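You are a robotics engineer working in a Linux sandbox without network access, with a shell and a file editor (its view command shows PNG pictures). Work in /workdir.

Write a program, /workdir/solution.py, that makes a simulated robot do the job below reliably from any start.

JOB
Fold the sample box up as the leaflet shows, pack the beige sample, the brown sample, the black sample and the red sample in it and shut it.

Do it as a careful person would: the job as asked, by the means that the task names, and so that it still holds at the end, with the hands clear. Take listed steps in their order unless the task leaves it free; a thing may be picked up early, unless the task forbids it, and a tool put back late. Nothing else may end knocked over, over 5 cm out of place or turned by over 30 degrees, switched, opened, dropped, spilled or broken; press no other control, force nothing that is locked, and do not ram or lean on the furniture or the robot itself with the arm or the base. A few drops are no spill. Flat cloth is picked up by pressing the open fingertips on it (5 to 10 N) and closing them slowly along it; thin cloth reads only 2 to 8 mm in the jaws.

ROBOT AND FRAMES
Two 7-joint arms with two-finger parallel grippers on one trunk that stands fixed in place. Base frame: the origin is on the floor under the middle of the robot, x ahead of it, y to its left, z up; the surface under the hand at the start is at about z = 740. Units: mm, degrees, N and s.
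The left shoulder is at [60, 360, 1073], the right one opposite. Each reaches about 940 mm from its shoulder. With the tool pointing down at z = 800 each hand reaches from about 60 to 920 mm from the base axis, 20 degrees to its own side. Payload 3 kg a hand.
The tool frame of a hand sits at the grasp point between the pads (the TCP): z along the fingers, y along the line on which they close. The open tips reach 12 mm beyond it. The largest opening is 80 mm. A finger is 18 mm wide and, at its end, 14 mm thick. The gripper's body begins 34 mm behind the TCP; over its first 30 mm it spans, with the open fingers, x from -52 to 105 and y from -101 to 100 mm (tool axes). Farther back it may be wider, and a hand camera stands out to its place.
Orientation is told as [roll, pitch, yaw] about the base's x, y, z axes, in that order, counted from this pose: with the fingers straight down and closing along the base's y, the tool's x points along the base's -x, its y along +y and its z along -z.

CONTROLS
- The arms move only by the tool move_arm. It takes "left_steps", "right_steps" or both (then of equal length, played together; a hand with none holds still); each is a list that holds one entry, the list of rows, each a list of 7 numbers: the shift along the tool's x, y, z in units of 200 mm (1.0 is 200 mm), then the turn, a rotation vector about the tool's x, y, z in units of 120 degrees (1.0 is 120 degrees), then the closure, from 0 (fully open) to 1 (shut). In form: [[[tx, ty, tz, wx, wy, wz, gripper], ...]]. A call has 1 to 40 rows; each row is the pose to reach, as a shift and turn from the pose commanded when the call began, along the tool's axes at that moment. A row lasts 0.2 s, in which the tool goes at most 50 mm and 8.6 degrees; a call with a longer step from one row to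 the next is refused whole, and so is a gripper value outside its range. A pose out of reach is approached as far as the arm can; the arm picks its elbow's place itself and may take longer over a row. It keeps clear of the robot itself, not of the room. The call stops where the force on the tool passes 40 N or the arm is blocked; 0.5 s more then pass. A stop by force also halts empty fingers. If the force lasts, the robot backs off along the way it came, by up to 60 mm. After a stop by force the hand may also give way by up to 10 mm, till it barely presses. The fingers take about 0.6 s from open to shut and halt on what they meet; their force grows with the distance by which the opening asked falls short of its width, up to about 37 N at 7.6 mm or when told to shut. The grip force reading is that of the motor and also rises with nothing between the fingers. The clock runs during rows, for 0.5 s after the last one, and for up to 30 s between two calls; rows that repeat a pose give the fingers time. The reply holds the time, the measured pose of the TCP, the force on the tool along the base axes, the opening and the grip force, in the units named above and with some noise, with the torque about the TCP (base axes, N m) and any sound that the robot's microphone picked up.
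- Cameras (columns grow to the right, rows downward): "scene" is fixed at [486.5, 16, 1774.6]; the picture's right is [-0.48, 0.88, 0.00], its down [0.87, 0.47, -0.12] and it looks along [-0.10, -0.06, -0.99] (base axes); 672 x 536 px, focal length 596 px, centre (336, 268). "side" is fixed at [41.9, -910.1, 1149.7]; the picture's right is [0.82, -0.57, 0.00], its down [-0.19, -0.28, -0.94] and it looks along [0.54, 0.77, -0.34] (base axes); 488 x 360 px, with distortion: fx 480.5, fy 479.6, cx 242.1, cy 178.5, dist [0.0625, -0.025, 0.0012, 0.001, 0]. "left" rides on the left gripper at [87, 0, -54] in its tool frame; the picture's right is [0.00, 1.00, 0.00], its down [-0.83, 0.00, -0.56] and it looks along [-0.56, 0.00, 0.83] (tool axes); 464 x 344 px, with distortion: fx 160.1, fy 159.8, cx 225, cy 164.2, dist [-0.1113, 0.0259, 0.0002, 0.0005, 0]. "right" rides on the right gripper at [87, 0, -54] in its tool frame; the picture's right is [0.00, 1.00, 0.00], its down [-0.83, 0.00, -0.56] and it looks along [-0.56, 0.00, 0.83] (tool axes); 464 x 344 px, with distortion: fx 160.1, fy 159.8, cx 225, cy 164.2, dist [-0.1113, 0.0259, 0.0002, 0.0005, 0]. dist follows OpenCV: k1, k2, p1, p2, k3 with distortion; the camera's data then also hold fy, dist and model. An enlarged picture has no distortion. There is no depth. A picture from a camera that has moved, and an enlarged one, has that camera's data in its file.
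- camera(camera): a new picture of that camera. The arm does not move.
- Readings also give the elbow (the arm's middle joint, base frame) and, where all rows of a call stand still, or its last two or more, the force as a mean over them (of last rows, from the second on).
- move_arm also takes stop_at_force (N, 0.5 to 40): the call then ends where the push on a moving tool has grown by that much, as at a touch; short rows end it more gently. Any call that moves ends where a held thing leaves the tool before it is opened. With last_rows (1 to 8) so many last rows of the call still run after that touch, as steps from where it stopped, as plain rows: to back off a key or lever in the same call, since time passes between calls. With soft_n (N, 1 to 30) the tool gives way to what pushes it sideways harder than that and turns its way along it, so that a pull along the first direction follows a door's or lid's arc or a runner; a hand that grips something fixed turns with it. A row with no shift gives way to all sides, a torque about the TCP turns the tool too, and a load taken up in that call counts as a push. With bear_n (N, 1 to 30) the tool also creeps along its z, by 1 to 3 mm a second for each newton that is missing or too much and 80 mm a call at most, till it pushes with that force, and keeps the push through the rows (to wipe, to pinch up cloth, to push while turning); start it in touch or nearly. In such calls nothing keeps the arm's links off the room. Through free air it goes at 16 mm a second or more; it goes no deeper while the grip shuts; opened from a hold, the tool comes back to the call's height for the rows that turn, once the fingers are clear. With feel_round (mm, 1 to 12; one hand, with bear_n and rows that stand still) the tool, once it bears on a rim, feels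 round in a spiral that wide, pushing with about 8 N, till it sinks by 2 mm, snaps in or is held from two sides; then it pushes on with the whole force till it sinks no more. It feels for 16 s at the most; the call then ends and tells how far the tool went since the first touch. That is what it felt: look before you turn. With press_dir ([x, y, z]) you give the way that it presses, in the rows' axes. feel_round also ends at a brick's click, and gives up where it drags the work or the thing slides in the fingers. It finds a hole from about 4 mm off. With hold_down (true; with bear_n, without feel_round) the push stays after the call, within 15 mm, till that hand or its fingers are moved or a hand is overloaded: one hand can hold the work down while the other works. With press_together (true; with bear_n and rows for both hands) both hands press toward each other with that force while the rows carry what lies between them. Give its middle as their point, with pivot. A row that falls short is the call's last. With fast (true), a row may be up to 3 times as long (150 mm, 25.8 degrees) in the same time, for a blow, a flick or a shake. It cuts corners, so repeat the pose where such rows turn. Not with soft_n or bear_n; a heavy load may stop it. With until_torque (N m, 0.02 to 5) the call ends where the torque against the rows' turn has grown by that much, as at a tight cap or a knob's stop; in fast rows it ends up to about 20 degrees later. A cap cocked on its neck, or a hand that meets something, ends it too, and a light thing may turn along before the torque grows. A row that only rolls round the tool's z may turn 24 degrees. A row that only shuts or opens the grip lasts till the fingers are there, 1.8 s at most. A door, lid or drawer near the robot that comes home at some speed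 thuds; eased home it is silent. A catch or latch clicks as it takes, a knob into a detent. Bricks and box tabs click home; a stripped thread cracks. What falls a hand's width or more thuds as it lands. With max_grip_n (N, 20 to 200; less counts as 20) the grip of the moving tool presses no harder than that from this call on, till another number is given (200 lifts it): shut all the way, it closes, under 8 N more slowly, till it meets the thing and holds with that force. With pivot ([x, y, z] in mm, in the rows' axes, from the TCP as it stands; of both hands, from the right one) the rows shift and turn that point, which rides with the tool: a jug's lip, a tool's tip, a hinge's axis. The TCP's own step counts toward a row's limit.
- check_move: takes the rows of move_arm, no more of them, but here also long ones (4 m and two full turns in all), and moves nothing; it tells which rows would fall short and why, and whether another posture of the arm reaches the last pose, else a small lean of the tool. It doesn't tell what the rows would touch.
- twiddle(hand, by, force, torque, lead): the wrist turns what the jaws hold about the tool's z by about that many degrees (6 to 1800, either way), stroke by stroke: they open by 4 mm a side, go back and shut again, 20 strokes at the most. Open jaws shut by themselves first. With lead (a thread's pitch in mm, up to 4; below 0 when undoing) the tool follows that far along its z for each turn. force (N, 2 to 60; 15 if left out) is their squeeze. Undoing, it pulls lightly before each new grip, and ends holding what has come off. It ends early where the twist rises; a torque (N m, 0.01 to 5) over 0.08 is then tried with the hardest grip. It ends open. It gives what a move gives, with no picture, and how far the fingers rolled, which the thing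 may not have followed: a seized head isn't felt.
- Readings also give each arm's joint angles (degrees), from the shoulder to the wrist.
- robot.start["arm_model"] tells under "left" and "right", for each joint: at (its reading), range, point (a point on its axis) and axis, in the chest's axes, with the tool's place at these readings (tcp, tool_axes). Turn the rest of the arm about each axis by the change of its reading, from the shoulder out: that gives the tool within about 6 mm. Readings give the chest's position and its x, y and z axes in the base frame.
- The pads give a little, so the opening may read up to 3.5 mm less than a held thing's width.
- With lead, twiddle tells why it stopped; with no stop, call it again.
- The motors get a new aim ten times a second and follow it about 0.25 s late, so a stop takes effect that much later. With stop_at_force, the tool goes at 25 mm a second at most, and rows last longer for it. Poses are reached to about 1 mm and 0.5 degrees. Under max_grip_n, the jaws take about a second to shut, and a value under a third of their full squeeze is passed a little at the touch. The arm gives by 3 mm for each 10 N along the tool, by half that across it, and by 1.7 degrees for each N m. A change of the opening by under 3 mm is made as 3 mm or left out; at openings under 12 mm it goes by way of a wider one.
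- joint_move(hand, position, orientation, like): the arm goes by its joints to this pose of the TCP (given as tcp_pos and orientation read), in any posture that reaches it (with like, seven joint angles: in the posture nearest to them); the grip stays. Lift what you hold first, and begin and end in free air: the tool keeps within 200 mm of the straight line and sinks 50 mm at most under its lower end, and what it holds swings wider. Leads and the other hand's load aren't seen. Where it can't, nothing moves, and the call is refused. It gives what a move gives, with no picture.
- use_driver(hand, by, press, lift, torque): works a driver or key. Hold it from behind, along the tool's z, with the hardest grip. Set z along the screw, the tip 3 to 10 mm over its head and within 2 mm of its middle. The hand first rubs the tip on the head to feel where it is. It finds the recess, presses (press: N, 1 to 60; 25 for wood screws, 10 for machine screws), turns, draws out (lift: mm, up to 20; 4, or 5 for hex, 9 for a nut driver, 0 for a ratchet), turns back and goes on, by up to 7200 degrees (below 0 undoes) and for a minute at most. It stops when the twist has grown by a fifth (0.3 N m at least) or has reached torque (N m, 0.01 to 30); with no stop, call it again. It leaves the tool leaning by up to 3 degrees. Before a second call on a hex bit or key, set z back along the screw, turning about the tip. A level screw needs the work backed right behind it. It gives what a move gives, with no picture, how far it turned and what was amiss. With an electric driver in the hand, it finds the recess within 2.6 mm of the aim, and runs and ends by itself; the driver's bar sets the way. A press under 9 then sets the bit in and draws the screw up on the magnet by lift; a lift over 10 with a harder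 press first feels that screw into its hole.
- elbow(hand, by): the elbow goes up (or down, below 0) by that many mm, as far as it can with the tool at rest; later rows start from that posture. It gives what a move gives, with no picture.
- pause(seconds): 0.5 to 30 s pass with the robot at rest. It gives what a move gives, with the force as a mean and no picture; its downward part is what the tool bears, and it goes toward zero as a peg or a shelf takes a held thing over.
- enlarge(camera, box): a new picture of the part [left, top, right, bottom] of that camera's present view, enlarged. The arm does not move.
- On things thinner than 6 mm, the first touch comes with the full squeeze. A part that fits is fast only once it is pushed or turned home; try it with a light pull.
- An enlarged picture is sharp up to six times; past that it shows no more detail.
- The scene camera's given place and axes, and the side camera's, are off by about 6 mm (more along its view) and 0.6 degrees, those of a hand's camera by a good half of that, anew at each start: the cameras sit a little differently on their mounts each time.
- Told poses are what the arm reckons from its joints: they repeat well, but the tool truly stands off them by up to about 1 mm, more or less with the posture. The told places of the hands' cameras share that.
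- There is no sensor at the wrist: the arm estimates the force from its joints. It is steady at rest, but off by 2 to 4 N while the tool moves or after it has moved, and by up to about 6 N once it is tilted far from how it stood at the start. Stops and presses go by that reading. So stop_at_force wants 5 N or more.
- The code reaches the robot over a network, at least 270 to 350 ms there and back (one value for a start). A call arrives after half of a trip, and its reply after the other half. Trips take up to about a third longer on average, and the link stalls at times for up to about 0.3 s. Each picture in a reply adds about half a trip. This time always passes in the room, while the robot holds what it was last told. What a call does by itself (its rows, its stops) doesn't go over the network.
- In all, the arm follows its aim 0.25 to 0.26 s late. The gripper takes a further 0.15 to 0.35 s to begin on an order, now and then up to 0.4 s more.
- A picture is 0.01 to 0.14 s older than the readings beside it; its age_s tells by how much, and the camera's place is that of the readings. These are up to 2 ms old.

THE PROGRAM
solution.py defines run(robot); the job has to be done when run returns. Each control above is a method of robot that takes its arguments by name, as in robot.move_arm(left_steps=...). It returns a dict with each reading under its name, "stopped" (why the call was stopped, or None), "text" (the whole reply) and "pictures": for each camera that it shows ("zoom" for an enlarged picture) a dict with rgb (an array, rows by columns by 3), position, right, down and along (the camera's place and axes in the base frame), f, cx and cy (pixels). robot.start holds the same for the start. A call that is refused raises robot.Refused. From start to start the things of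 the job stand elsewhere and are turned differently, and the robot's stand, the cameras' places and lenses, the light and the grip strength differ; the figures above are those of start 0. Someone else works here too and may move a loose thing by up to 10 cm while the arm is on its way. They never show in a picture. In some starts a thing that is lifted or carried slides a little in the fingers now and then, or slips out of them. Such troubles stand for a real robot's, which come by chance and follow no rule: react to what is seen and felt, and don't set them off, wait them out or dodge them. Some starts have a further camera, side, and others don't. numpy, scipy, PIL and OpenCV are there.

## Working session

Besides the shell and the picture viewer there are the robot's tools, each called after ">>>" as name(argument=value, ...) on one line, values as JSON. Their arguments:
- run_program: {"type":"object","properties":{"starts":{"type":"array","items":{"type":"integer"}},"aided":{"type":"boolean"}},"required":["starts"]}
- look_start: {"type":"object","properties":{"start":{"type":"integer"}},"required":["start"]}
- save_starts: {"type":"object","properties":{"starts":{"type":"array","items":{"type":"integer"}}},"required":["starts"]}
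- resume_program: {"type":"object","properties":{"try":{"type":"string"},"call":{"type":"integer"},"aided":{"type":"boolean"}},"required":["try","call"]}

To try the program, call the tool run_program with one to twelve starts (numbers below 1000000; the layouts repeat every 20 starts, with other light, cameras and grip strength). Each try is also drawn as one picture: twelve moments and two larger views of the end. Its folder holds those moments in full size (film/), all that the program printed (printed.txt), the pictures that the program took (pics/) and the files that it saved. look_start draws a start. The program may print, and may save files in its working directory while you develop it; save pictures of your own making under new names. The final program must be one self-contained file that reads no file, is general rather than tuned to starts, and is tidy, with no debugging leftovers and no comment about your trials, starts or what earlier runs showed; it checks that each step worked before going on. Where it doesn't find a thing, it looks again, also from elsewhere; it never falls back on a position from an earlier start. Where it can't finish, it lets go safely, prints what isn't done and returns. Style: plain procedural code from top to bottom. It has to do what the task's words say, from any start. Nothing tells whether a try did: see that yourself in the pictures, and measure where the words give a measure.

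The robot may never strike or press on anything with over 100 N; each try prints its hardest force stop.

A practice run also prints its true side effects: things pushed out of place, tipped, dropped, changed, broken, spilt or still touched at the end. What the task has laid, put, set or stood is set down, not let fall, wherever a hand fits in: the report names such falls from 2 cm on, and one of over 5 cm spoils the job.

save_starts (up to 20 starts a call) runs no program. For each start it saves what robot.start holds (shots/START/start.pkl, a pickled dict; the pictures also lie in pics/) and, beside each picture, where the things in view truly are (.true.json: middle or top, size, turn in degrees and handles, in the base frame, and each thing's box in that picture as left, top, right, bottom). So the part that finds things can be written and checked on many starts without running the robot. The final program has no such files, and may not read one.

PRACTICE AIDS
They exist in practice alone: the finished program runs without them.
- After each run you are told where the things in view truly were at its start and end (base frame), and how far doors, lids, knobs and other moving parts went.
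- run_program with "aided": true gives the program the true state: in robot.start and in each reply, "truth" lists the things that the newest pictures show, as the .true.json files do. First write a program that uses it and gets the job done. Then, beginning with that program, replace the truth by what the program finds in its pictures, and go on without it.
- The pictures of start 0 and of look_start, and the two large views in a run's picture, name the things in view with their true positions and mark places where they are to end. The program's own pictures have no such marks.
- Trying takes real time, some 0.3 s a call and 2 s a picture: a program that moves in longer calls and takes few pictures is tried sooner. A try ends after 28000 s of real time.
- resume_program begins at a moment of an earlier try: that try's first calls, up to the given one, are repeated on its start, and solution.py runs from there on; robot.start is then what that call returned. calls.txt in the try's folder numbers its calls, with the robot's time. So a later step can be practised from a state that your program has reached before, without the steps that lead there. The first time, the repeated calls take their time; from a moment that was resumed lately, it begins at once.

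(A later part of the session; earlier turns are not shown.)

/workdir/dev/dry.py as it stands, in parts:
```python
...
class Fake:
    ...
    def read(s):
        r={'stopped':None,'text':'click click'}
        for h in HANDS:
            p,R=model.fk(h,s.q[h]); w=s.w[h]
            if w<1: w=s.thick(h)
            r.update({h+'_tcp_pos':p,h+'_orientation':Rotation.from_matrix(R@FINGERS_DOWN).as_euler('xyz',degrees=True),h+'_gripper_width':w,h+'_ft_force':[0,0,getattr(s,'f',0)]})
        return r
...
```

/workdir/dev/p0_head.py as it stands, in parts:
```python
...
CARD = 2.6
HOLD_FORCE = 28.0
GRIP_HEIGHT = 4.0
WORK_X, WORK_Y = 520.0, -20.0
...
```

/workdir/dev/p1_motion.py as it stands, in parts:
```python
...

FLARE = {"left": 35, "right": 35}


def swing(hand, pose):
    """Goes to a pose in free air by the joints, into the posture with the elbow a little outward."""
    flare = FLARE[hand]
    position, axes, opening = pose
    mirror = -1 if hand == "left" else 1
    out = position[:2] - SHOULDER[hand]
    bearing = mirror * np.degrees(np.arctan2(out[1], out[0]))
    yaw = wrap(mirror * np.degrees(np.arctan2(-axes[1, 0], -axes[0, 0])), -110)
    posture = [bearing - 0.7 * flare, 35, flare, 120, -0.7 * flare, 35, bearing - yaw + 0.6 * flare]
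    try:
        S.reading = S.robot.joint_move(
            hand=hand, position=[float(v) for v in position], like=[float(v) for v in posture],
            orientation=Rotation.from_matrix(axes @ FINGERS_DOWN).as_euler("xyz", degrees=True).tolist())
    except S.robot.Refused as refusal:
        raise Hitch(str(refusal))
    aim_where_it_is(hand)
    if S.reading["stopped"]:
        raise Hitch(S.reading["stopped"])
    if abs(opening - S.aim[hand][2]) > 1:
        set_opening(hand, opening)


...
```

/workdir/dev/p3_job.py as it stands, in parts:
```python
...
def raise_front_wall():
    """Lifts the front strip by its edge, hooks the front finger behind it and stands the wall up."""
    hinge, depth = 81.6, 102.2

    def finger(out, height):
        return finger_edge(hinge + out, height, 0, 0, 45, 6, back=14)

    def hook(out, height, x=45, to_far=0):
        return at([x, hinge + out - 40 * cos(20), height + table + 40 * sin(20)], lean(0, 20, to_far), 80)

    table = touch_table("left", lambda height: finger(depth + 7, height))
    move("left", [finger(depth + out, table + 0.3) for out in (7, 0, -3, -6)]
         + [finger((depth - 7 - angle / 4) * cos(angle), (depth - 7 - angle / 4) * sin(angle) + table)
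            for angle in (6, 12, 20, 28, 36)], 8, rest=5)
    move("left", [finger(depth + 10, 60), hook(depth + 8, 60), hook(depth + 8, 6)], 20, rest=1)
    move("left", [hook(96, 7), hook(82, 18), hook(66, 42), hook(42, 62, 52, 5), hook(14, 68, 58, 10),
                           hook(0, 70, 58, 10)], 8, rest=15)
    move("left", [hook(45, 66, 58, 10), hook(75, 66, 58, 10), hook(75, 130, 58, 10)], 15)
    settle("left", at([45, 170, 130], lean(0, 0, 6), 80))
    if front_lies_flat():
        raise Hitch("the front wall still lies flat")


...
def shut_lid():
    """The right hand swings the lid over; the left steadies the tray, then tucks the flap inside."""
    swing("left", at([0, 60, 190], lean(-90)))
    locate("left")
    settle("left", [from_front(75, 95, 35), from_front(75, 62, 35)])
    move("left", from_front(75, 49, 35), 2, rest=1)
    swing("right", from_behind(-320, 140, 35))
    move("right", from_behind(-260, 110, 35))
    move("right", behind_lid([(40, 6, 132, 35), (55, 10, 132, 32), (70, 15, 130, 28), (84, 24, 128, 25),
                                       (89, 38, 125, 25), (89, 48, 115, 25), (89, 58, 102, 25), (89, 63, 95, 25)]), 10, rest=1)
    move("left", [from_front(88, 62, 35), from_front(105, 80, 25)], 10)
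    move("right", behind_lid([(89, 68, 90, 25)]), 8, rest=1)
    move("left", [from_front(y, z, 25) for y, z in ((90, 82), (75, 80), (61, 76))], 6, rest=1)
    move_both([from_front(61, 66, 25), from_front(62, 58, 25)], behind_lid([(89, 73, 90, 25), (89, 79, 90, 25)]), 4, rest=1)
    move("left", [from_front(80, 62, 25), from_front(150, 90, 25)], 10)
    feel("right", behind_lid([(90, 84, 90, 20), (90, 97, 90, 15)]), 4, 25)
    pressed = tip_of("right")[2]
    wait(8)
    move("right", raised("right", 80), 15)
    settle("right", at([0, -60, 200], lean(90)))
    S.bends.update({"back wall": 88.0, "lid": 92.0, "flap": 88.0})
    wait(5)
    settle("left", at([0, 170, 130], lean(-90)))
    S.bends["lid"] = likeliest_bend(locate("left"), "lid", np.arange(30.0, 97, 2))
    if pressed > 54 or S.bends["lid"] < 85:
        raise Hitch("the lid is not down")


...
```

```bash
cd /workdir && cat dev/build.sh dev/hook.py dev/dry.py; cat dev/off.py
```

```text
#!/bin/bash
# build.sh            -> final solution.py
# build.sh dev [first last [state.pkl]] -> with the logging hook
cd /workdir; cat dev/p0_head.py dev/p1_motion.py dev/p2_vision.py dev/p2b_things.py dev/p3_job.py > /tmp/main.py
if [ "$1" = dev ]; then
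  (cat /tmp/main.py; echo "FIRST,LAST=${2:-0},${3:-99}"; if [ -n "$4" ]; then echo "STATE='$(gzip -c $4 | base64 -w0)'"; else echo "STATE=None"; fi; cat dev/hook.py $5) > solution.py
else cp /tmp/main.py solution.py; fi
python3 -m py_compile solution.py && wc -l solution.py
# ======== development hook (not part of the final program)
import pickle,sys,gzip,base64,traceback,re
np.set_printoptions(precision=1,suppress=True,linewidth=250)
D=SimpleNamespace(n=0,truth={},things=[],views=0,last=None,saw=set())
NM={'side+':'left side','side-':'right side','front ear+':'left front ear','front ear-':'right front ear','back ear+':'left back ear','back ear-':'right back ear','front wall':'front wall','wall top':'wall top','inner wall':'inner wall','back wall':'back wall','lid':'lid','flap':'lid flap','wing+':'left lid wing','wing-':'right lid wing'}
SH={'side+':'sF','side-':'sN','front ear+':'efF','front ear-':'efN','back ear+':'ebF','back ear-':'ebN','front wall':'fw','wall top':'top','inner wall':'in','back wall':'bw','lid':'lid','flap':'flap','wing+':'wF','wing-':'wN'}
def log(*a):
    with open('log.txt','a') as f: f.write(re.sub(r' +',' ',' '.join(map(str,a))).replace('[ ','[')+'\n')
_print=print
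def print(*a): _print(*a); log('PRINT',*a)
def tb(k): return D.truth.get('sample box '+NM[k],{}).get('now')
def truebox():
    b=D.truth.get('sample box')
    if b is None: return None
    fr=np.array([*b['centre'][:2],wrap(b['yaw']-180)]); A=[(0,0)]; B=[b['centre'][:2]]
    flat=lambda *ks: all(abs(tb(k) or 0)<1 for k in ks)
    P={'side+':(86.6,0),'side-':(-86.6,0),'front wall':(0,81.6),'back wall':(0,-81.6)}
    if flat('back wall'): P['lid']=(0,-128.6)
    if flat('back wall','lid'): P['flap']=(0,-281.7)
    if flat('front wall'): P['wall top']=(0,128.5)
    for k,p in P.items():
        t=D.truth.get('sample box '+NM[k])
        if t and t['name'] in D.saw: A.append(p); B.append(t['pivot'][:2])
    if len(A)<4 or 'sample box' not in D.saw: return fr
    A,B=np.array(A,float),np.array(B,float); a,b=A-A.mean(0),B-B.mean(0); th=np.degrees(np.arctan2((a[:,0]*b[:,1]-a[:,1]*b[:,0]).sum(),(a*b).sum()))
    return np.r_[B.mean(0)-turn(UP,th)[:2,:2]@A.mean(0),th]
class Proxy:
    def __init__(s,r): s.r=r; s.start=r.start; s.Refused=r.Refused; s.note(r.start)
    def note(s,r):
        if r.get('truth'):
            D.things=r['truth']; D.saw={t['name'] for t in D.things}
            for t in r['truth']: D.truth[t['name']]=t
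    def __getattr__(s,name):
        def call(**kw):
            st=[f for f in traceback.extract_stack()[:-1] if f.name not in('move','play','move_both','feel','settle','set_opening','look','swing','wait','<lambda>','lower','carry')][-1]
            try: r=getattr(s.r,name)(**kw)
            except s.Refused as e: log('REFUSED',name,st.name,e); raise
            D.n+=1; s.note(r)
            if name=='camera': D.last=r['pictures'][kw['camera']]; return r
            hs=[h for h in HANDS if h+'_steps' in kw or kw.get('hand')==h]
            o=f"[{D.n}] {st.name}:{st.lineno}{'' if name=='move_arm' else ' '+name[:5]} {r.get('clock')}"; Rz=turn(UP,S.box[2])
            for h in hs:
                p,R,w=measured(h,r); o+=f" {h[0].upper()}{within(p+12*R[:,2],S.box)} F{np.round(np.array(r[h+'_ft_force'])@Rz).astype(int)} w{w}"
                if name=='joint_move': o+=f" q{np.round(r[h+'_joint angles']).astype(int)}"
            for h in HANDS:
                if h not in hs and (h in S.holds or not hs): o+=f" {h[0]}F{np.round(np.array(r[h+'_ft_force'])@Rz).astype(int)}"
            A={k:tb(k) for k in NM if tb(k) is not None}; old=getattr(D,'A',{})
            o+=' | '+' '.join(f'{SH[k]}={v:.0f}' for k,v in A.items() if abs(v-old.get(k,0))>1.5); D.A={k:v if abs(v-old.get(k,0))>1.5 else old.get(k,0) for k,v in A.items()}
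            t=truebox()
            if t is not None and 'sample box' in D.saw and np.abs(t-S.box).max()>1.5: o+=f' box{t-S.box}'
            extra=[l for l in r['text'].split('\n') if not l.startswith(('clock','left_','right_','chest','left joints','right joints','stops so far')) and l!=r['stopped'] and 'its own' not in l]
            sp=re.sub(r'stopped in row |the force on the tool |; the comm.*|\(the read.*?\)','',r['stopped'] or '').replace('changed by as much as was asked','touch')
            log(o,('| '+sp) if sp else '',*extra)
            with open('joints.txt','a') as f: f.write(' '.join(map(str,[D.n]+[v for h in HANDS for k in ('_tcp_pos','_orientation','_joint angles','_elbow') for v in r[h+k]]))+'\n')
            return r
        return call
_look,_locate,_see,_fit=look,locate,see_samples,fit_box
def look(hand):
    v=_look(hand)
    with open('views.pkl','ab') as f: pickle.dump(dict(n=D.n,hand=hand,picture=D.last,reading={k:x for k,x in S.reading.items() if k not in('pictures','truth','text')},box=S.box.copy(),bends=dict(S.bends),springy=set(S.springy),error=dict(S.camera_error),tint=getattr(S,'tint',None),things=D.things,true=truebox(),true_bends={k:tb(k) for k in NM},by=traceback.extract_stack()[-3].name),f)
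    return v
def fit_box(*a,**k):
    f=_fit(*a,**k); D.fits.append(f); return f
D.fits=[]
def locate(hand):
    D.fits=[]
    try: return _locate(hand)
    finally:
        t=truebox(); log(f'[{D.n}] LOC {hand[0]} {S.box} err',None if t is None else S.box-t,*[f'hits {f.hits} {f.share:.2f}' for f in D.fits])
_lb,_so=likeliest_bend,still_out
def likeliest_bend(v,n,a):
    r=_lb(v,n,a); log(f'BEND {n} {r} true {tb(n)}'); return r
def still_out(v,n,*a):
    r=_so(v,n,*a)
    if r: log(f'OUT {n} true {tb(n)}')
    return r
def see_samples(*a):
    r=_see(*a); T=[t for t in D.things if t['name']=='sample']; o=[]
    for c in sorted(r):
        f=S.samples[c]; t=min(T,key=lambda t:np.linalg.norm(t['centre'][:2]-f[:2])) if T else None
        o.append(f'{c}{np.round(f).astype(int)}'+(f" e{np.r_[f[:2]-t['centre'][:2],wrap(f[2]-t['yaw'],-90,180)]}" if t and np.linalg.norm(t['centre'][:2]-f[:2])<40 else ''))
    log(f'[{D.n}] SEE',*o); return r
def staged(i,step):
    def go():
        log(f'==== stage {i} call {D.n}'); pickle.dump({k:v for k,v in vars(S).items() if k not in('robot','reading')},open(f'state{i}.pkl','wb'))
        if FIRST<=i<=LAST: step()
        if i==0 and FIRST==0: log('work',S.work,'cam',*[np.array2string(S.camera_error[h],precision=2) for h in HANDS])
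        if i==LAST: raise StopIteration
    return go
STEPS=[(n,staged(i,s)) for i,(n,s) in enumerate(STEPS)]
_begin,_run=begin,run
def begin(robot):
    _begin(robot)
    if STATE: vars(S).update(pickle.loads(gzip.decompress(base64.b64decode(STATE))))
    for h,sp in S.holds.items(): S.holds[h]=[o for o in (ON_FRONT,ON_BACK,ON_LID,ON_LID_END) if o.point[1]==(sp.y if hasattr(sp,'y') else sp.point[1])][0]
def run(robot):
    try: _run(Proxy(robot))
    except StopIteration: pickle.dump({k:v for k,v in vars(S).items() if k not in('robot','reading')},open(f'state{LAST+1}.pkl','wb')); log(f'==== stage {LAST+1} call {D.n}')
    except Exception: log(traceback.format_exc()); raise
# kinematic dry run of the job with a fake robot
import sys; sys.path.insert(0,'/workdir/dev')
import kin,model,traceback
src=''.join(open(f'/workdir/dev/{n}.py').read() for n in ('p0_head','p1_motion','p2_vision','p2b_things','p3_job'))
exec(compile(src,'main','exec'))
np.set_printoptions(precision=0,suppress=True,linewidth=200)
class Refused(Exception): pass
class Fake:
    Refused=Refused
    def __init__(s):
        s.q={'left':np.array([20.6,-1.5,5.7,133.4,.2,48,26.3]),'right':np.array([5,5.8,1.1,116.7,-.1,57.4,6.2])}; s.w={h:80. for h in HANDS}; s.worst={}; s.start=s.read(); s.t=0; s.held=None
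    def read(s):
        r={'stopped':None,'text':'click click'}
        for h in HANDS:
            p,R=model.fk(h,s.q[h]); w=s.w[h]
            if w<1: w=s.thick(h)
            r.update({h+'_tcp_pos':p,h+'_orientation':Rotation.from_matrix(R@FINGERS_DOWN).as_euler('xyz',degrees=True),h+'_gripper_width':w,h+'_ft_force':[0,0,getattr(s,'f',0)]})
        return r
    def thick(s,h):
        n=[f.name for f in traceback.extract_stack()]
        return 9 if 'lock_front_wall' in n and S.aim[h][0][2]<790 else 2.6 if 'raise_back_wall' in n else 65 if 'pack' in n else 0
    def note(s,err=0,hs=HANDS):
        st=[f for f in traceback.extract_stack() if f.filename=='main' and f.name not in('move','play','move_both','feel','settle','set_opening','swing','wait','<lambda>','lower','carry','press_down','touch_table')][-1]
        c=model.clearance(s.q['left'],s.q['right'],s.w['left'],s.w['right']); k=(st.name,st.lineno); W=s.worst.setdefault(k,{})
        def keep(n,v,x):
            if n not in W or v<W[n][0]: W[n]=(v,x)
        keep('gap',c[0],c[1]); keep('err',-err,'')
        for h in hs:
            keep('lim',kin.margin(s.q[h][None])[0],(h[0],s.q[h].round())); keep('q6',abs(s.q[h][5]),h[0])
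            Sp=model.spheres(h,s.q[h]); Sp=Sp[Sp[:,4]>2]; keep('trunk',(np.hypot(Sp[:,0],np.maximum(np.abs(Sp[:,1])-100,0))-Sp[:,3]-130).min(),h[0])
    def move_arm(s,**kw):
        hs=[h for h in HANDS if h+'_steps' in kw]; base={h:S.aim[h] for h in hs}; s.f=0
        for i in range(len(kw[hs[0]+'_steps'][0])):
            err=0
            for h in hs:
                row=np.array(kw[h+'_steps'][0][i]); p=base[h][0]+base[h][1]@row[:3]*200; R=base[h][1]@turn(row[3:6],120)
                q,e=kin.ik(h,p,R,s.q[h][None],it=8); s.q[h]=q[0]; s.w[h]=80*(1-row[6]); err=max(err,e[0])
            if i%2==0 or i==len(kw[hs[0]+'_steps'][0])-1: s.note(err,hs)
            s.t+=.2
        s.t+=.9; return s.read()
    def joint_move(s,hand,position,orientation,like):
        R=Rotation.from_euler('xyz',orientation,degrees=True).as_matrix()@FINGERS_DOWN
        Q,e=kin.postures(hand,np.array(position),R,np.arange(-60,91,3.)); Q2,e2=kin.ik(hand,np.array(position),R,np.array([like]),it=60); Q=np.vstack([Q,Q2]); e=np.r_[e,e2]
        d=np.linalg.norm(Q-like,axis=1)+1000*np.maximum(e-1,0); i=d.argmin(); s.q[hand]=Q[i]; s.note(e[i],[hand]); s.t+=2.5; return s.read()
    def pause(s,seconds): s.f=10; s.t+=seconds; return s.read()
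def locate(hand): return None
def look(hand): return None
_n=[0]
def still_out(v,name,*a):
    if a: _n[0]+=1; return _n[0]%2==1
    return False
def likeliest_bend(v,n,a): return 41 if n=='back wall' else 92
def see_samples(*a): return set(COLOURS)
def look_for_samples(*a): pass
def report(F,tag):
    for k,W in F.worst.items():
        o=[f'{n}={W[n][0]:.0f} {W[n][1]}' for n,lim in (('gap',6),('err',-2),('lim',3),('q6',8)) if W[n][0]<lim]
        if o: print(tag,k,*o)
def job(x,first=1,last=7,y=WORK_Y,yaw=0):
    F=Fake(); begin(F); S.box=np.array([x,y,yaw],float); S.work=S.box.copy(); S.to_leaflet=S.to_edge=np.full(MAP.shape[:2],500.)
    S.samples={c:np.array(p,float) for c,p in zip(COLOURS,((480,280,10),(600,290,50),(700,300,100),(550,390,140)))}
    for n,step in STEPS[first:last+1]:
        try: step()
        except (GiveUp,Hitch) as e: print('gave up',e)
    report(F,x); return F
if __name__=='__main__':
    for x in map(int,sys.argv[1:]): print(job(x).t)
# offline helpers
import pickle,json,glob,time,sys
exec(''.join(open(f'/workdir/dev/{n}.py').read() for n in ('p0_head','p1_motion','p2_vision','p2b_things')))
np.set_printoptions(precision=2,suppress=True,linewidth=200)
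def reading(poses):
    r={}
    for h,(p,R,w) in poses.items(): r.update({h+'_tcp_pos':p,h+'_orientation':Rotation.from_matrix(R@FINGERS_DOWN).as_euler('xyz',degrees=True),h+'_gripper_width':w})
    return r
def load45(s):
    D=pickle.load(open(f'/workdir/runs/045_start{s}/data.pkl','rb')); V=[]
    S.camera_error={h:np.zeros(6) for h in HANDS}
    for i,d in enumerate(D):
        P={'right':(np.array([480,-420,1050.]),FINGERS_DOWN,80)}
        if d[0]=='survey': o=D[i^1]; P[o[1]]=o[3]+(o[4],)
        P[d[1]]=d[3]+(d[4],); v=make_view(d[1],d[2],reading(P)); v.tag=d[0]; v.truth=d[5]; v.pose=P[d[1]]; V.append(v)
    S.tint={h:table_tint([v for v in V[:4] if v.hand==h]) for h in HANDS}
    T=[]
    for d in D:
        for t in d[5]:
            if not any(t['name']==u['name'] and t.get('centre')==u.get('centre') for u in T): T.append(t)
    return V,T
def rgb(v): return (np.clip(np.exp(v.colour)-8,0,255)*(0.5+0.5*v.valid[...,None])).astype('u1')
def overlay(v,frame,bends,k=1):
    im=cv2.resize(rgb(v),None,fx=k,fy=k); m=silhouette(v,frame,bends); m=cv2.resize(m.astype('f4'),None,fx=k,fy=k)>0.5
    cv2.drawContours(im,cv2.findContours(m.astype('u1'),cv2.RETR_LIST,1)[0],-1,(255,0,0),1); return im
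def show(rows): cv2.imwrite('/tmp/v.png',np.vstack([np.hstack(r) for r in rows])[...,::-1])
def loadviews(run):
    d=sorted(glob.glob(f'/workdir/runs/{run}*'))[0]; V=[]
    with open(d+'/views.pkl','rb') as f:
        while True:
            try: V.append(SimpleNamespace(**pickle.load(f)))
            except EOFError: break
    for x in V:
        S.camera_error=dict(x.error); x.view=make_view(x.hand,x.picture,x.reading)
    S.tint=V[-1].tint
    return V
def restore(x):
    S.box=x.box.copy(); S.bends=dict(x.bends); S.springy=set(x.springy); S.camera_error=dict(x.error); S.tint=x.tint or S.tint
def calib_true(V,hand):
    """camera error from flat views with the true box place"""
    X=[x for x in V if x.hand==hand and x.true is not None and all(abs(b or 0)<2 for b in x.true_bends.values())]
    e=np.zeros(6)
    for reach in (12,7,4,2,2):
        S.camera_error[hand]=e; M=[match_outline(x.view,x.true,{},reach)[0] for x in X]
        def miss(e):
            r=[e/np.array([4,4,4,.4,.4,.4])*0.3]
            for x,m in zip(X,M):
                if not m: continue
                fr=panel_frames(x.true,{}); P=np.vstack([p@fr[n][0].T+fr[n][1] for n,p,_,_ in m]); seen,out=(np.vstack([a[k] for a in m]) for k in (2,3))
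                r.append(((project(x.view,P,e)-seen)*out).sum(1))
            return np.concatenate(r)
        e=least_squares(miss,e,loss='cauchy',f_scale=reach/4).x
    r=miss(e)[6:]; return e,len(r),np.median(np.abs(r)),np.median(r)
```

```bash
cd /workdir && python3 - <<'E'
import re
p='dev/p1_motion.py'; s=open(p).read()
s=s.replace('''FLARE = {"left": 35, "right": 35}


''','').replace('''    flare = FLARE[hand]
''','').replace('''    posture = [bearing - 0.7 * flare, 35, flare, 120, -0.7 * flare, 35, bearing - yaw + 0.6 * flare]''','''    posture = [bearing - 0.7 * FLARE, 35, FLARE, 120, -0.7 * FLARE, 35, bearing - yaw + 0.6 * FLARE]''').replace('with the elbow a little outward','with the elbow flared outward')
open(p,'w').write(s)
p='dev/p0_head.py'; s=open(p).read()
s=s.replace('HOLD_FORCE = 28.0\n','FLARE = 100.0\nHOLD_FORCE = 28.0\n')
open(p,'w').write(s)
E
for x in 360 420 520 645; do (python3 dev/dry.py $x > /tmp/dry_$x.txt 2>&1 &) ; done; sleep 100; cat /tmp/dry_*.txt; nproc
```

```text
360 ('crease', 936) gap=1 Lhand-Rhand4
360 ('crease', 939) gap=3 Lhand-Rhand4
360 ('fold_ear', 957) lim=3 ('r', array([-74.,  41.,  97., 171., -84.,  38.,  11.]))
360 ('fold_ear', 961) gap=2 Lhand-Rhand4
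360 ('shut_lid', 1161) q6=1 r
360 ('shut_lid', 1164) q6=3 r
360 ('shut_lid', 1166) q6=4 r
360 ('shut_lid', 1168) q6=0 r
360 ('shut_lid', 1171) q6=3 r
573.8999999999936
420 ('crease', 936) gap=1 Lhand-Rhand4
420 ('crease', 939) gap=3 Lhand-Rhand4
420 ('fold_ear', 961) gap=2 Lhand-Rhand4
571.2999999999935
520 ('crease', 936) gap=1 Lhand-Rhand4
520 ('crease', 939) gap=3 Lhand-Rhand4
520 ('fold_ear', 961) gap=2 Lhand-Rhand4
569.4999999999931
645 ('crease', 936) gap=1 Lhand-Rhand4
645 ('crease', 939) gap=3 Lhand-Rhand4
645 ('fold_ear', 961) gap=2 Lhand-Rhand4
570.2999999999932
2
```

```bash
cd /workdir && python3 - <<'E'
p='dev/p3_job.py'; s=open(p).read()
s=s.replace('''hook(14, 68, 58, 10),
                           hook(0, 70''','''hook(14, 68, 58, 10),
                  hook(0, 70''').replace('''(84, 24, 128, 25),
                                       (89, 38''','''(84, 24, 128, 25),
                              (89, 38''')
open(p,'w').write(s)
E
dev/build.sh dev
```

```text
1354 solution.py
```

>>> run_program(starts=[0,8], aided=true)

```text
start 0: the program crashed; ended at 121 s after 67 calls; force stops 0; side effects: none; picture: runs/049_start0/film.png
truly, at the start (base frame, mm): sample box middle [405.0, -167.0, 741.0], turned -169.0 degrees; sample middle [653.0, 170.0, 749.0], turned -1.0 degrees; sample box inside top [406.0, -168.0, 743.0], turned -169.0 degrees; sample middle [431.0, 160.0, 749.0], turned -92.0 degrees; sample middle [575.0, 78.0, 749.0], turned 35.0 degrees; sample middle [629.0, -69.0, 749.0], turned -152.0 degrees; leaflet middle [727.0, -374.0, 873.0], turned -98.0 degrees; sample box left front ear middle [492.0, -40.0, 741.0], turned to -0.0 degrees (shut 90.0, open 0.0); sample box left lid wing middle [544.0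, -352.0, 741.0], turned to 0.0 degrees (shut 90.0, open 0.0); sample box left back ear middle [533.0, -248.0, 741.0], turned to 0.0 degrees (shut 90.0, open 0.0); sample box inner wall middle [374.0, -11.0, 741.0], turned to 0.0 degrees (shut 90.0, open 0.0); sample box wall top middle [380.0, -37.0, 741.0], turned to -0.0 degrees (shut 90.0, open 0.0); sample box front wall middle [385.0, -63.0, 741.0], turned to -0.0 degrees (shut 90.0, open 0.0); sample box left side middle [513.0, -145.0, 741.0], turned to 0.0 degrees (shut 90.0, open 0.0); sample box lid middle [445.0, -368.0, 741.0], turned to 0.0 degrees (shut 90.0, open 0.0); sample box back wall middle [426.0, -270.0, 741.0], turned to -0.0 degrees (shut 90.0, open 0.0)
truly, at the end (base frame, mm): sample box middle [405.0, -167.0, 741.0], turned -169.0 degrees; sample middle [653.0, 170.0, 749.0], turned -1.0 degrees; sample box inside top [406.0, -168.0, 743.0], turned -169.0 degrees; sample middle [449.0, 280.0, 749.0], turned -93.0 degrees; sample middle [740.0, 99.0, 749.0], turned 35.0 degrees; sample middle [759.0, 210.0, 749.0], turned -153.0 degrees; sample box lid middle [445.0, -368.0, 741.0], turned to 0.0 degrees (shut 90.0, open 0.0); sample box front wall middle [385.0, -63.0, 741.0], turned to -0.0 degrees (shut 90.0, open 0.0); sample box lid flap middle [464.0, -462.0, 741.0], turned to 0.0 degrees (shut 90.0, open 0.0); sample box wall top middle [380.0, -37.0, 741.0], turned to -0.0 degrees (shut 90.0, open 0.0); sample box left lid wing middle [544.0, -352.0, 741.0], turned to 0.0 degrees (shut 90.0, open 0.0); sample box right lid wing middle [348.0, -390.0, 741.0], turned to 0.0 degrees (shut 90.0, open 0.0); sample box left side middle [513.0, -145.0, 741.0], turned to 0.0 degrees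 (shut 90.0, open 0.0); sample box back wall middle [426.0, -270.0, 741.0], turned to -0.0 degrees (shut 90.0, open 0.0); sample box inner wall middle [374.0, -11.0, 741.0], turned to 0.0 degrees (shut 90.0, open 0.0); sample box right side middle [297.0, -188.0, 741.0], turned to 0.0 degrees (shut 90.0, open 0.0)
truly, parts that move: sample box left front ear turns from 90 (shut) to 0 (open) degrees: -0 at the start, -0 to -0 on the way, -0 at the end; sample box left lid wing turns from 90 (shut) to 0 (open) degrees: 0 at the start, 0 to 0 on the way, 0 at the end; sample box left back ear turns from 90 (shut) to 0 (open) degrees: 0 at the start, 0 to 0 on the way, 0 at the end; sample box inner wall turns from 90 (shut) to 0 (open) degrees: 0 at the start, 0 to 0 on the way, 0 at the end; sample box wall top turns from 90 (shut) to 0 (open) degrees: -0 at the start, -0 to -0 on the way, -0 at the end; sample box front wall turns from 90 (shut) to 0 (open) degrees: -0 at the start, -0 to -0 on the way, -0 at the end; sample box left side turns from 90 (shut) to 0 (open) degrees: 0 at the start, 0 to 0 on the way, 0 at the end; sample box lid turns from 90 (shut) to 0 (open) degrees: 0 at the start, 0 to 0 on the way, 0 at the end
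Traceback (most recent call last):
  File "solution.py", line 1352, in run
    try: _run(Proxy(robot))
         ~~~~^^^^^^^^^^^^^^
  File "solution.py", line 1246, in run
    step()
    ~~~~^^
  File "solution.py", line 1341, in go
    if FIRST<=i<=LAST: step()
                       ~~~~^^
  File "solution.py", line 1191, in get_ready
    attempt("slide the blank to its place", slide_blank)
    ~~~~~~~^^^^^^^^^^^^^^^^^^^^^^^^^^^^^^^^^^^^^^^^^^^^^
  File "solution.py", line 260, in attempt
    return step(*arguments)
  File "solution.py", line 834, in slide_blank
    move(rest=1, **pads(start, 14))
    ~~~~^^^^^^^^^^^^^^^^^^^^^^^^^^^
TypeError: move() missing 2 required positional arguments: 'hand' and 'way'

start 8: the program crashed; ended at 221 s after 121 calls; force stops 0; side effects: none; picture: runs/049_start8/film.png
truly, at the start (base frame, mm): sample box middle [550.0, -262.0, 741.0], turned -162.0 degrees; sample middle [358.0, 60.0, 749.0], turned -27.0 degrees; sample box inside top [551.0, -264.0, 743.0], turned -162.0 degrees; sample middle [400.0, 184.0, 749.0], turned 35.0 degrees; sample middle [514.0, 247.0, 749.0], turned 149.0 degrees; sample middle [602.0, 67.0, 749.0], turned 66.0 degrees; sample box front wall middle [518.0, -162.0, 741.0], turned to -0.0 degrees (shut 90.0, open 0.0); sample box wall top middle [510.0, -136.0, 741.0], turned to -0.0 degrees (shut 90.0, open 0.0); sample box inner wall middle [502.0, -111.0, 741.0], turned to 0.0 degrees (shut 90.0, open 0.0); sample box right front ear middle [413.0, -193.0, 741.0], turned to -0.0 degrees (shut 90.0, open 0.0); sample box left front ear middle [623.0, -127.0, 741.0], turned to -0.0 degrees (shut 90.0, open 0.0); sample box right side middle [445.0, -296.0, 741.0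], turned to 0.0 degrees (shut 90.0, open 0.0); sample box left side middle [655.0, -229.0, 741.0], turned to 0.0 degrees (shut 90.0, open 0.0); sample box back wall middle [582.0, -363.0, 741.0], turned to -0.0 degrees (shut 90.0, open 0.0); leaflet middle [805.0, -201.0, 873.0], turned -85.0 degrees; sample box right back ear middle [478.0, -395.0, 741.0], turned to 0.0 degrees (shut 90.0, open 0.0)
truly, at the end (base frame, mm): sample box middle [550.0, -262.0, 741.0], turned -162.0 degrees; sample middle [737.0, 241.0, 749.0], turned -35.0 degrees; sample box inside top [551.0, -264.0, 743.0], turned -162.0 degrees; sample middle [628.0, 281.0, 749.0], turned 35.0 degrees; sample middle [517.0, 283.0, 749.0], turned 143.0 degrees; sample middle [687.0, 142.0, 749.0], turned 66.0 degrees; sample box lid middle [613.0, -458.0, 741.0], turned to 0.0 degrees (shut 90.0, open 0.0); sample box front wall middle [518.0, -162.0, 741.0], turned to -0.0 degrees (shut 90.0, open 0.0); sample box lid flap middle [642.0, -549.0, 741.0], turned to 0.0 degrees (shut 90.0, open 0.0); sample box wall top middle [510.0, -136.0, 741.0], turned to -0.0 degrees (shut 90.0, open 0.0); sample box left lid wing middle [709.0, -430.0, 741.0], turned to 0.0 degrees (shut 90.0, open 0.0); sample box right lid wing middle [518.0, -491.0, 741.0], turned to 0.0 degrees (shut 90.0, open 0.0); sample box right side middle [445.0, -296.0, 741.0], turned to 0.0 degrees (shut 90.0, open 0.0); sample box inner wall middle [502.0, -111.0, 741.0], turned to 0.0 degrees (shut 90.0, open 0.0); sample box back wall middle [582.0, -363.0, 741.0], turned to -0.0 degrees (shut 90.0, open 0.0); sample box left side middle [655.0, -229.0, 741.0], turned to 0.0 degrees (shut 90.0, open 0.0)
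truly, parts that move: sample box front wall turns from 90 (shut) to 0 (open) degrees: -0 at the start, -0 to -0 on the way, -0 at the end; sample box wall top turns from 90 (shut) to 0 (open) degrees: -0 at the start, -0 to -0 on the way, -0 at the end; sample box inner wall turns from 90 (shut) to 0 (open) degrees: 0 at the start, 0 to 0 on the way, 0 at the end; sample box right front ear turns from 90 (shut) to 0 (open) degrees: -0 at the start, -0 to -0 on the way, -0 at the end; sample box left front ear turns from 90 (shut) to 0 (open) degrees: -0 at the start, -0 to -0 on the way, -0 at the end; sample box right side turns from 90 (shut) to 0 (open) degrees: 0 at the start, 0 to 0 on the way, 0 at the end; sample box left side turns from 90 (shut) to 0 (open) degrees: 0 at the start, 0 to 0 on the way, 0 at the end; sample box back wall turns from 90 (shut) to 0 (open) degrees: -0 at the start, -0 to -0 on the way, -0 at the end
move the black sample aside: the sample slipped out of the fingers
move the beige sample aside: the sample slipped out of the fingers
Traceback (most recent call last):
  File "solution.py", line 1352, in run
    try: _run(Proxy(robot))
         ~~~~^^^^^^^^^^^^^^
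  File "solution.py", line 1246, in run
    step()
    ~~~~^^
  File "solution.py", line 1341, in go
    if FIRST<=i<=LAST: step()
                       ~~~~^^
  File "solution.py", line 1191, in get_ready
    attempt("slide the blank to its place", slide_blank)
    ~~~~~~~^^^^^^^^^^^^^^^^^^^^^^^^^^^^^^^^^^^^^^^^^^^^^
  File "solution.py", line 260, in attempt
    return step(*arguments)
  File "solution.py", line 834, in slide_blank
    move(rest=1, **pads(start, 14))
    ~~~~^^^^^^^^^^^^^^^^^^^^^^^^^^^
TypeError: move() missing 2 required positional arguments: 'hand' and 'way'
```

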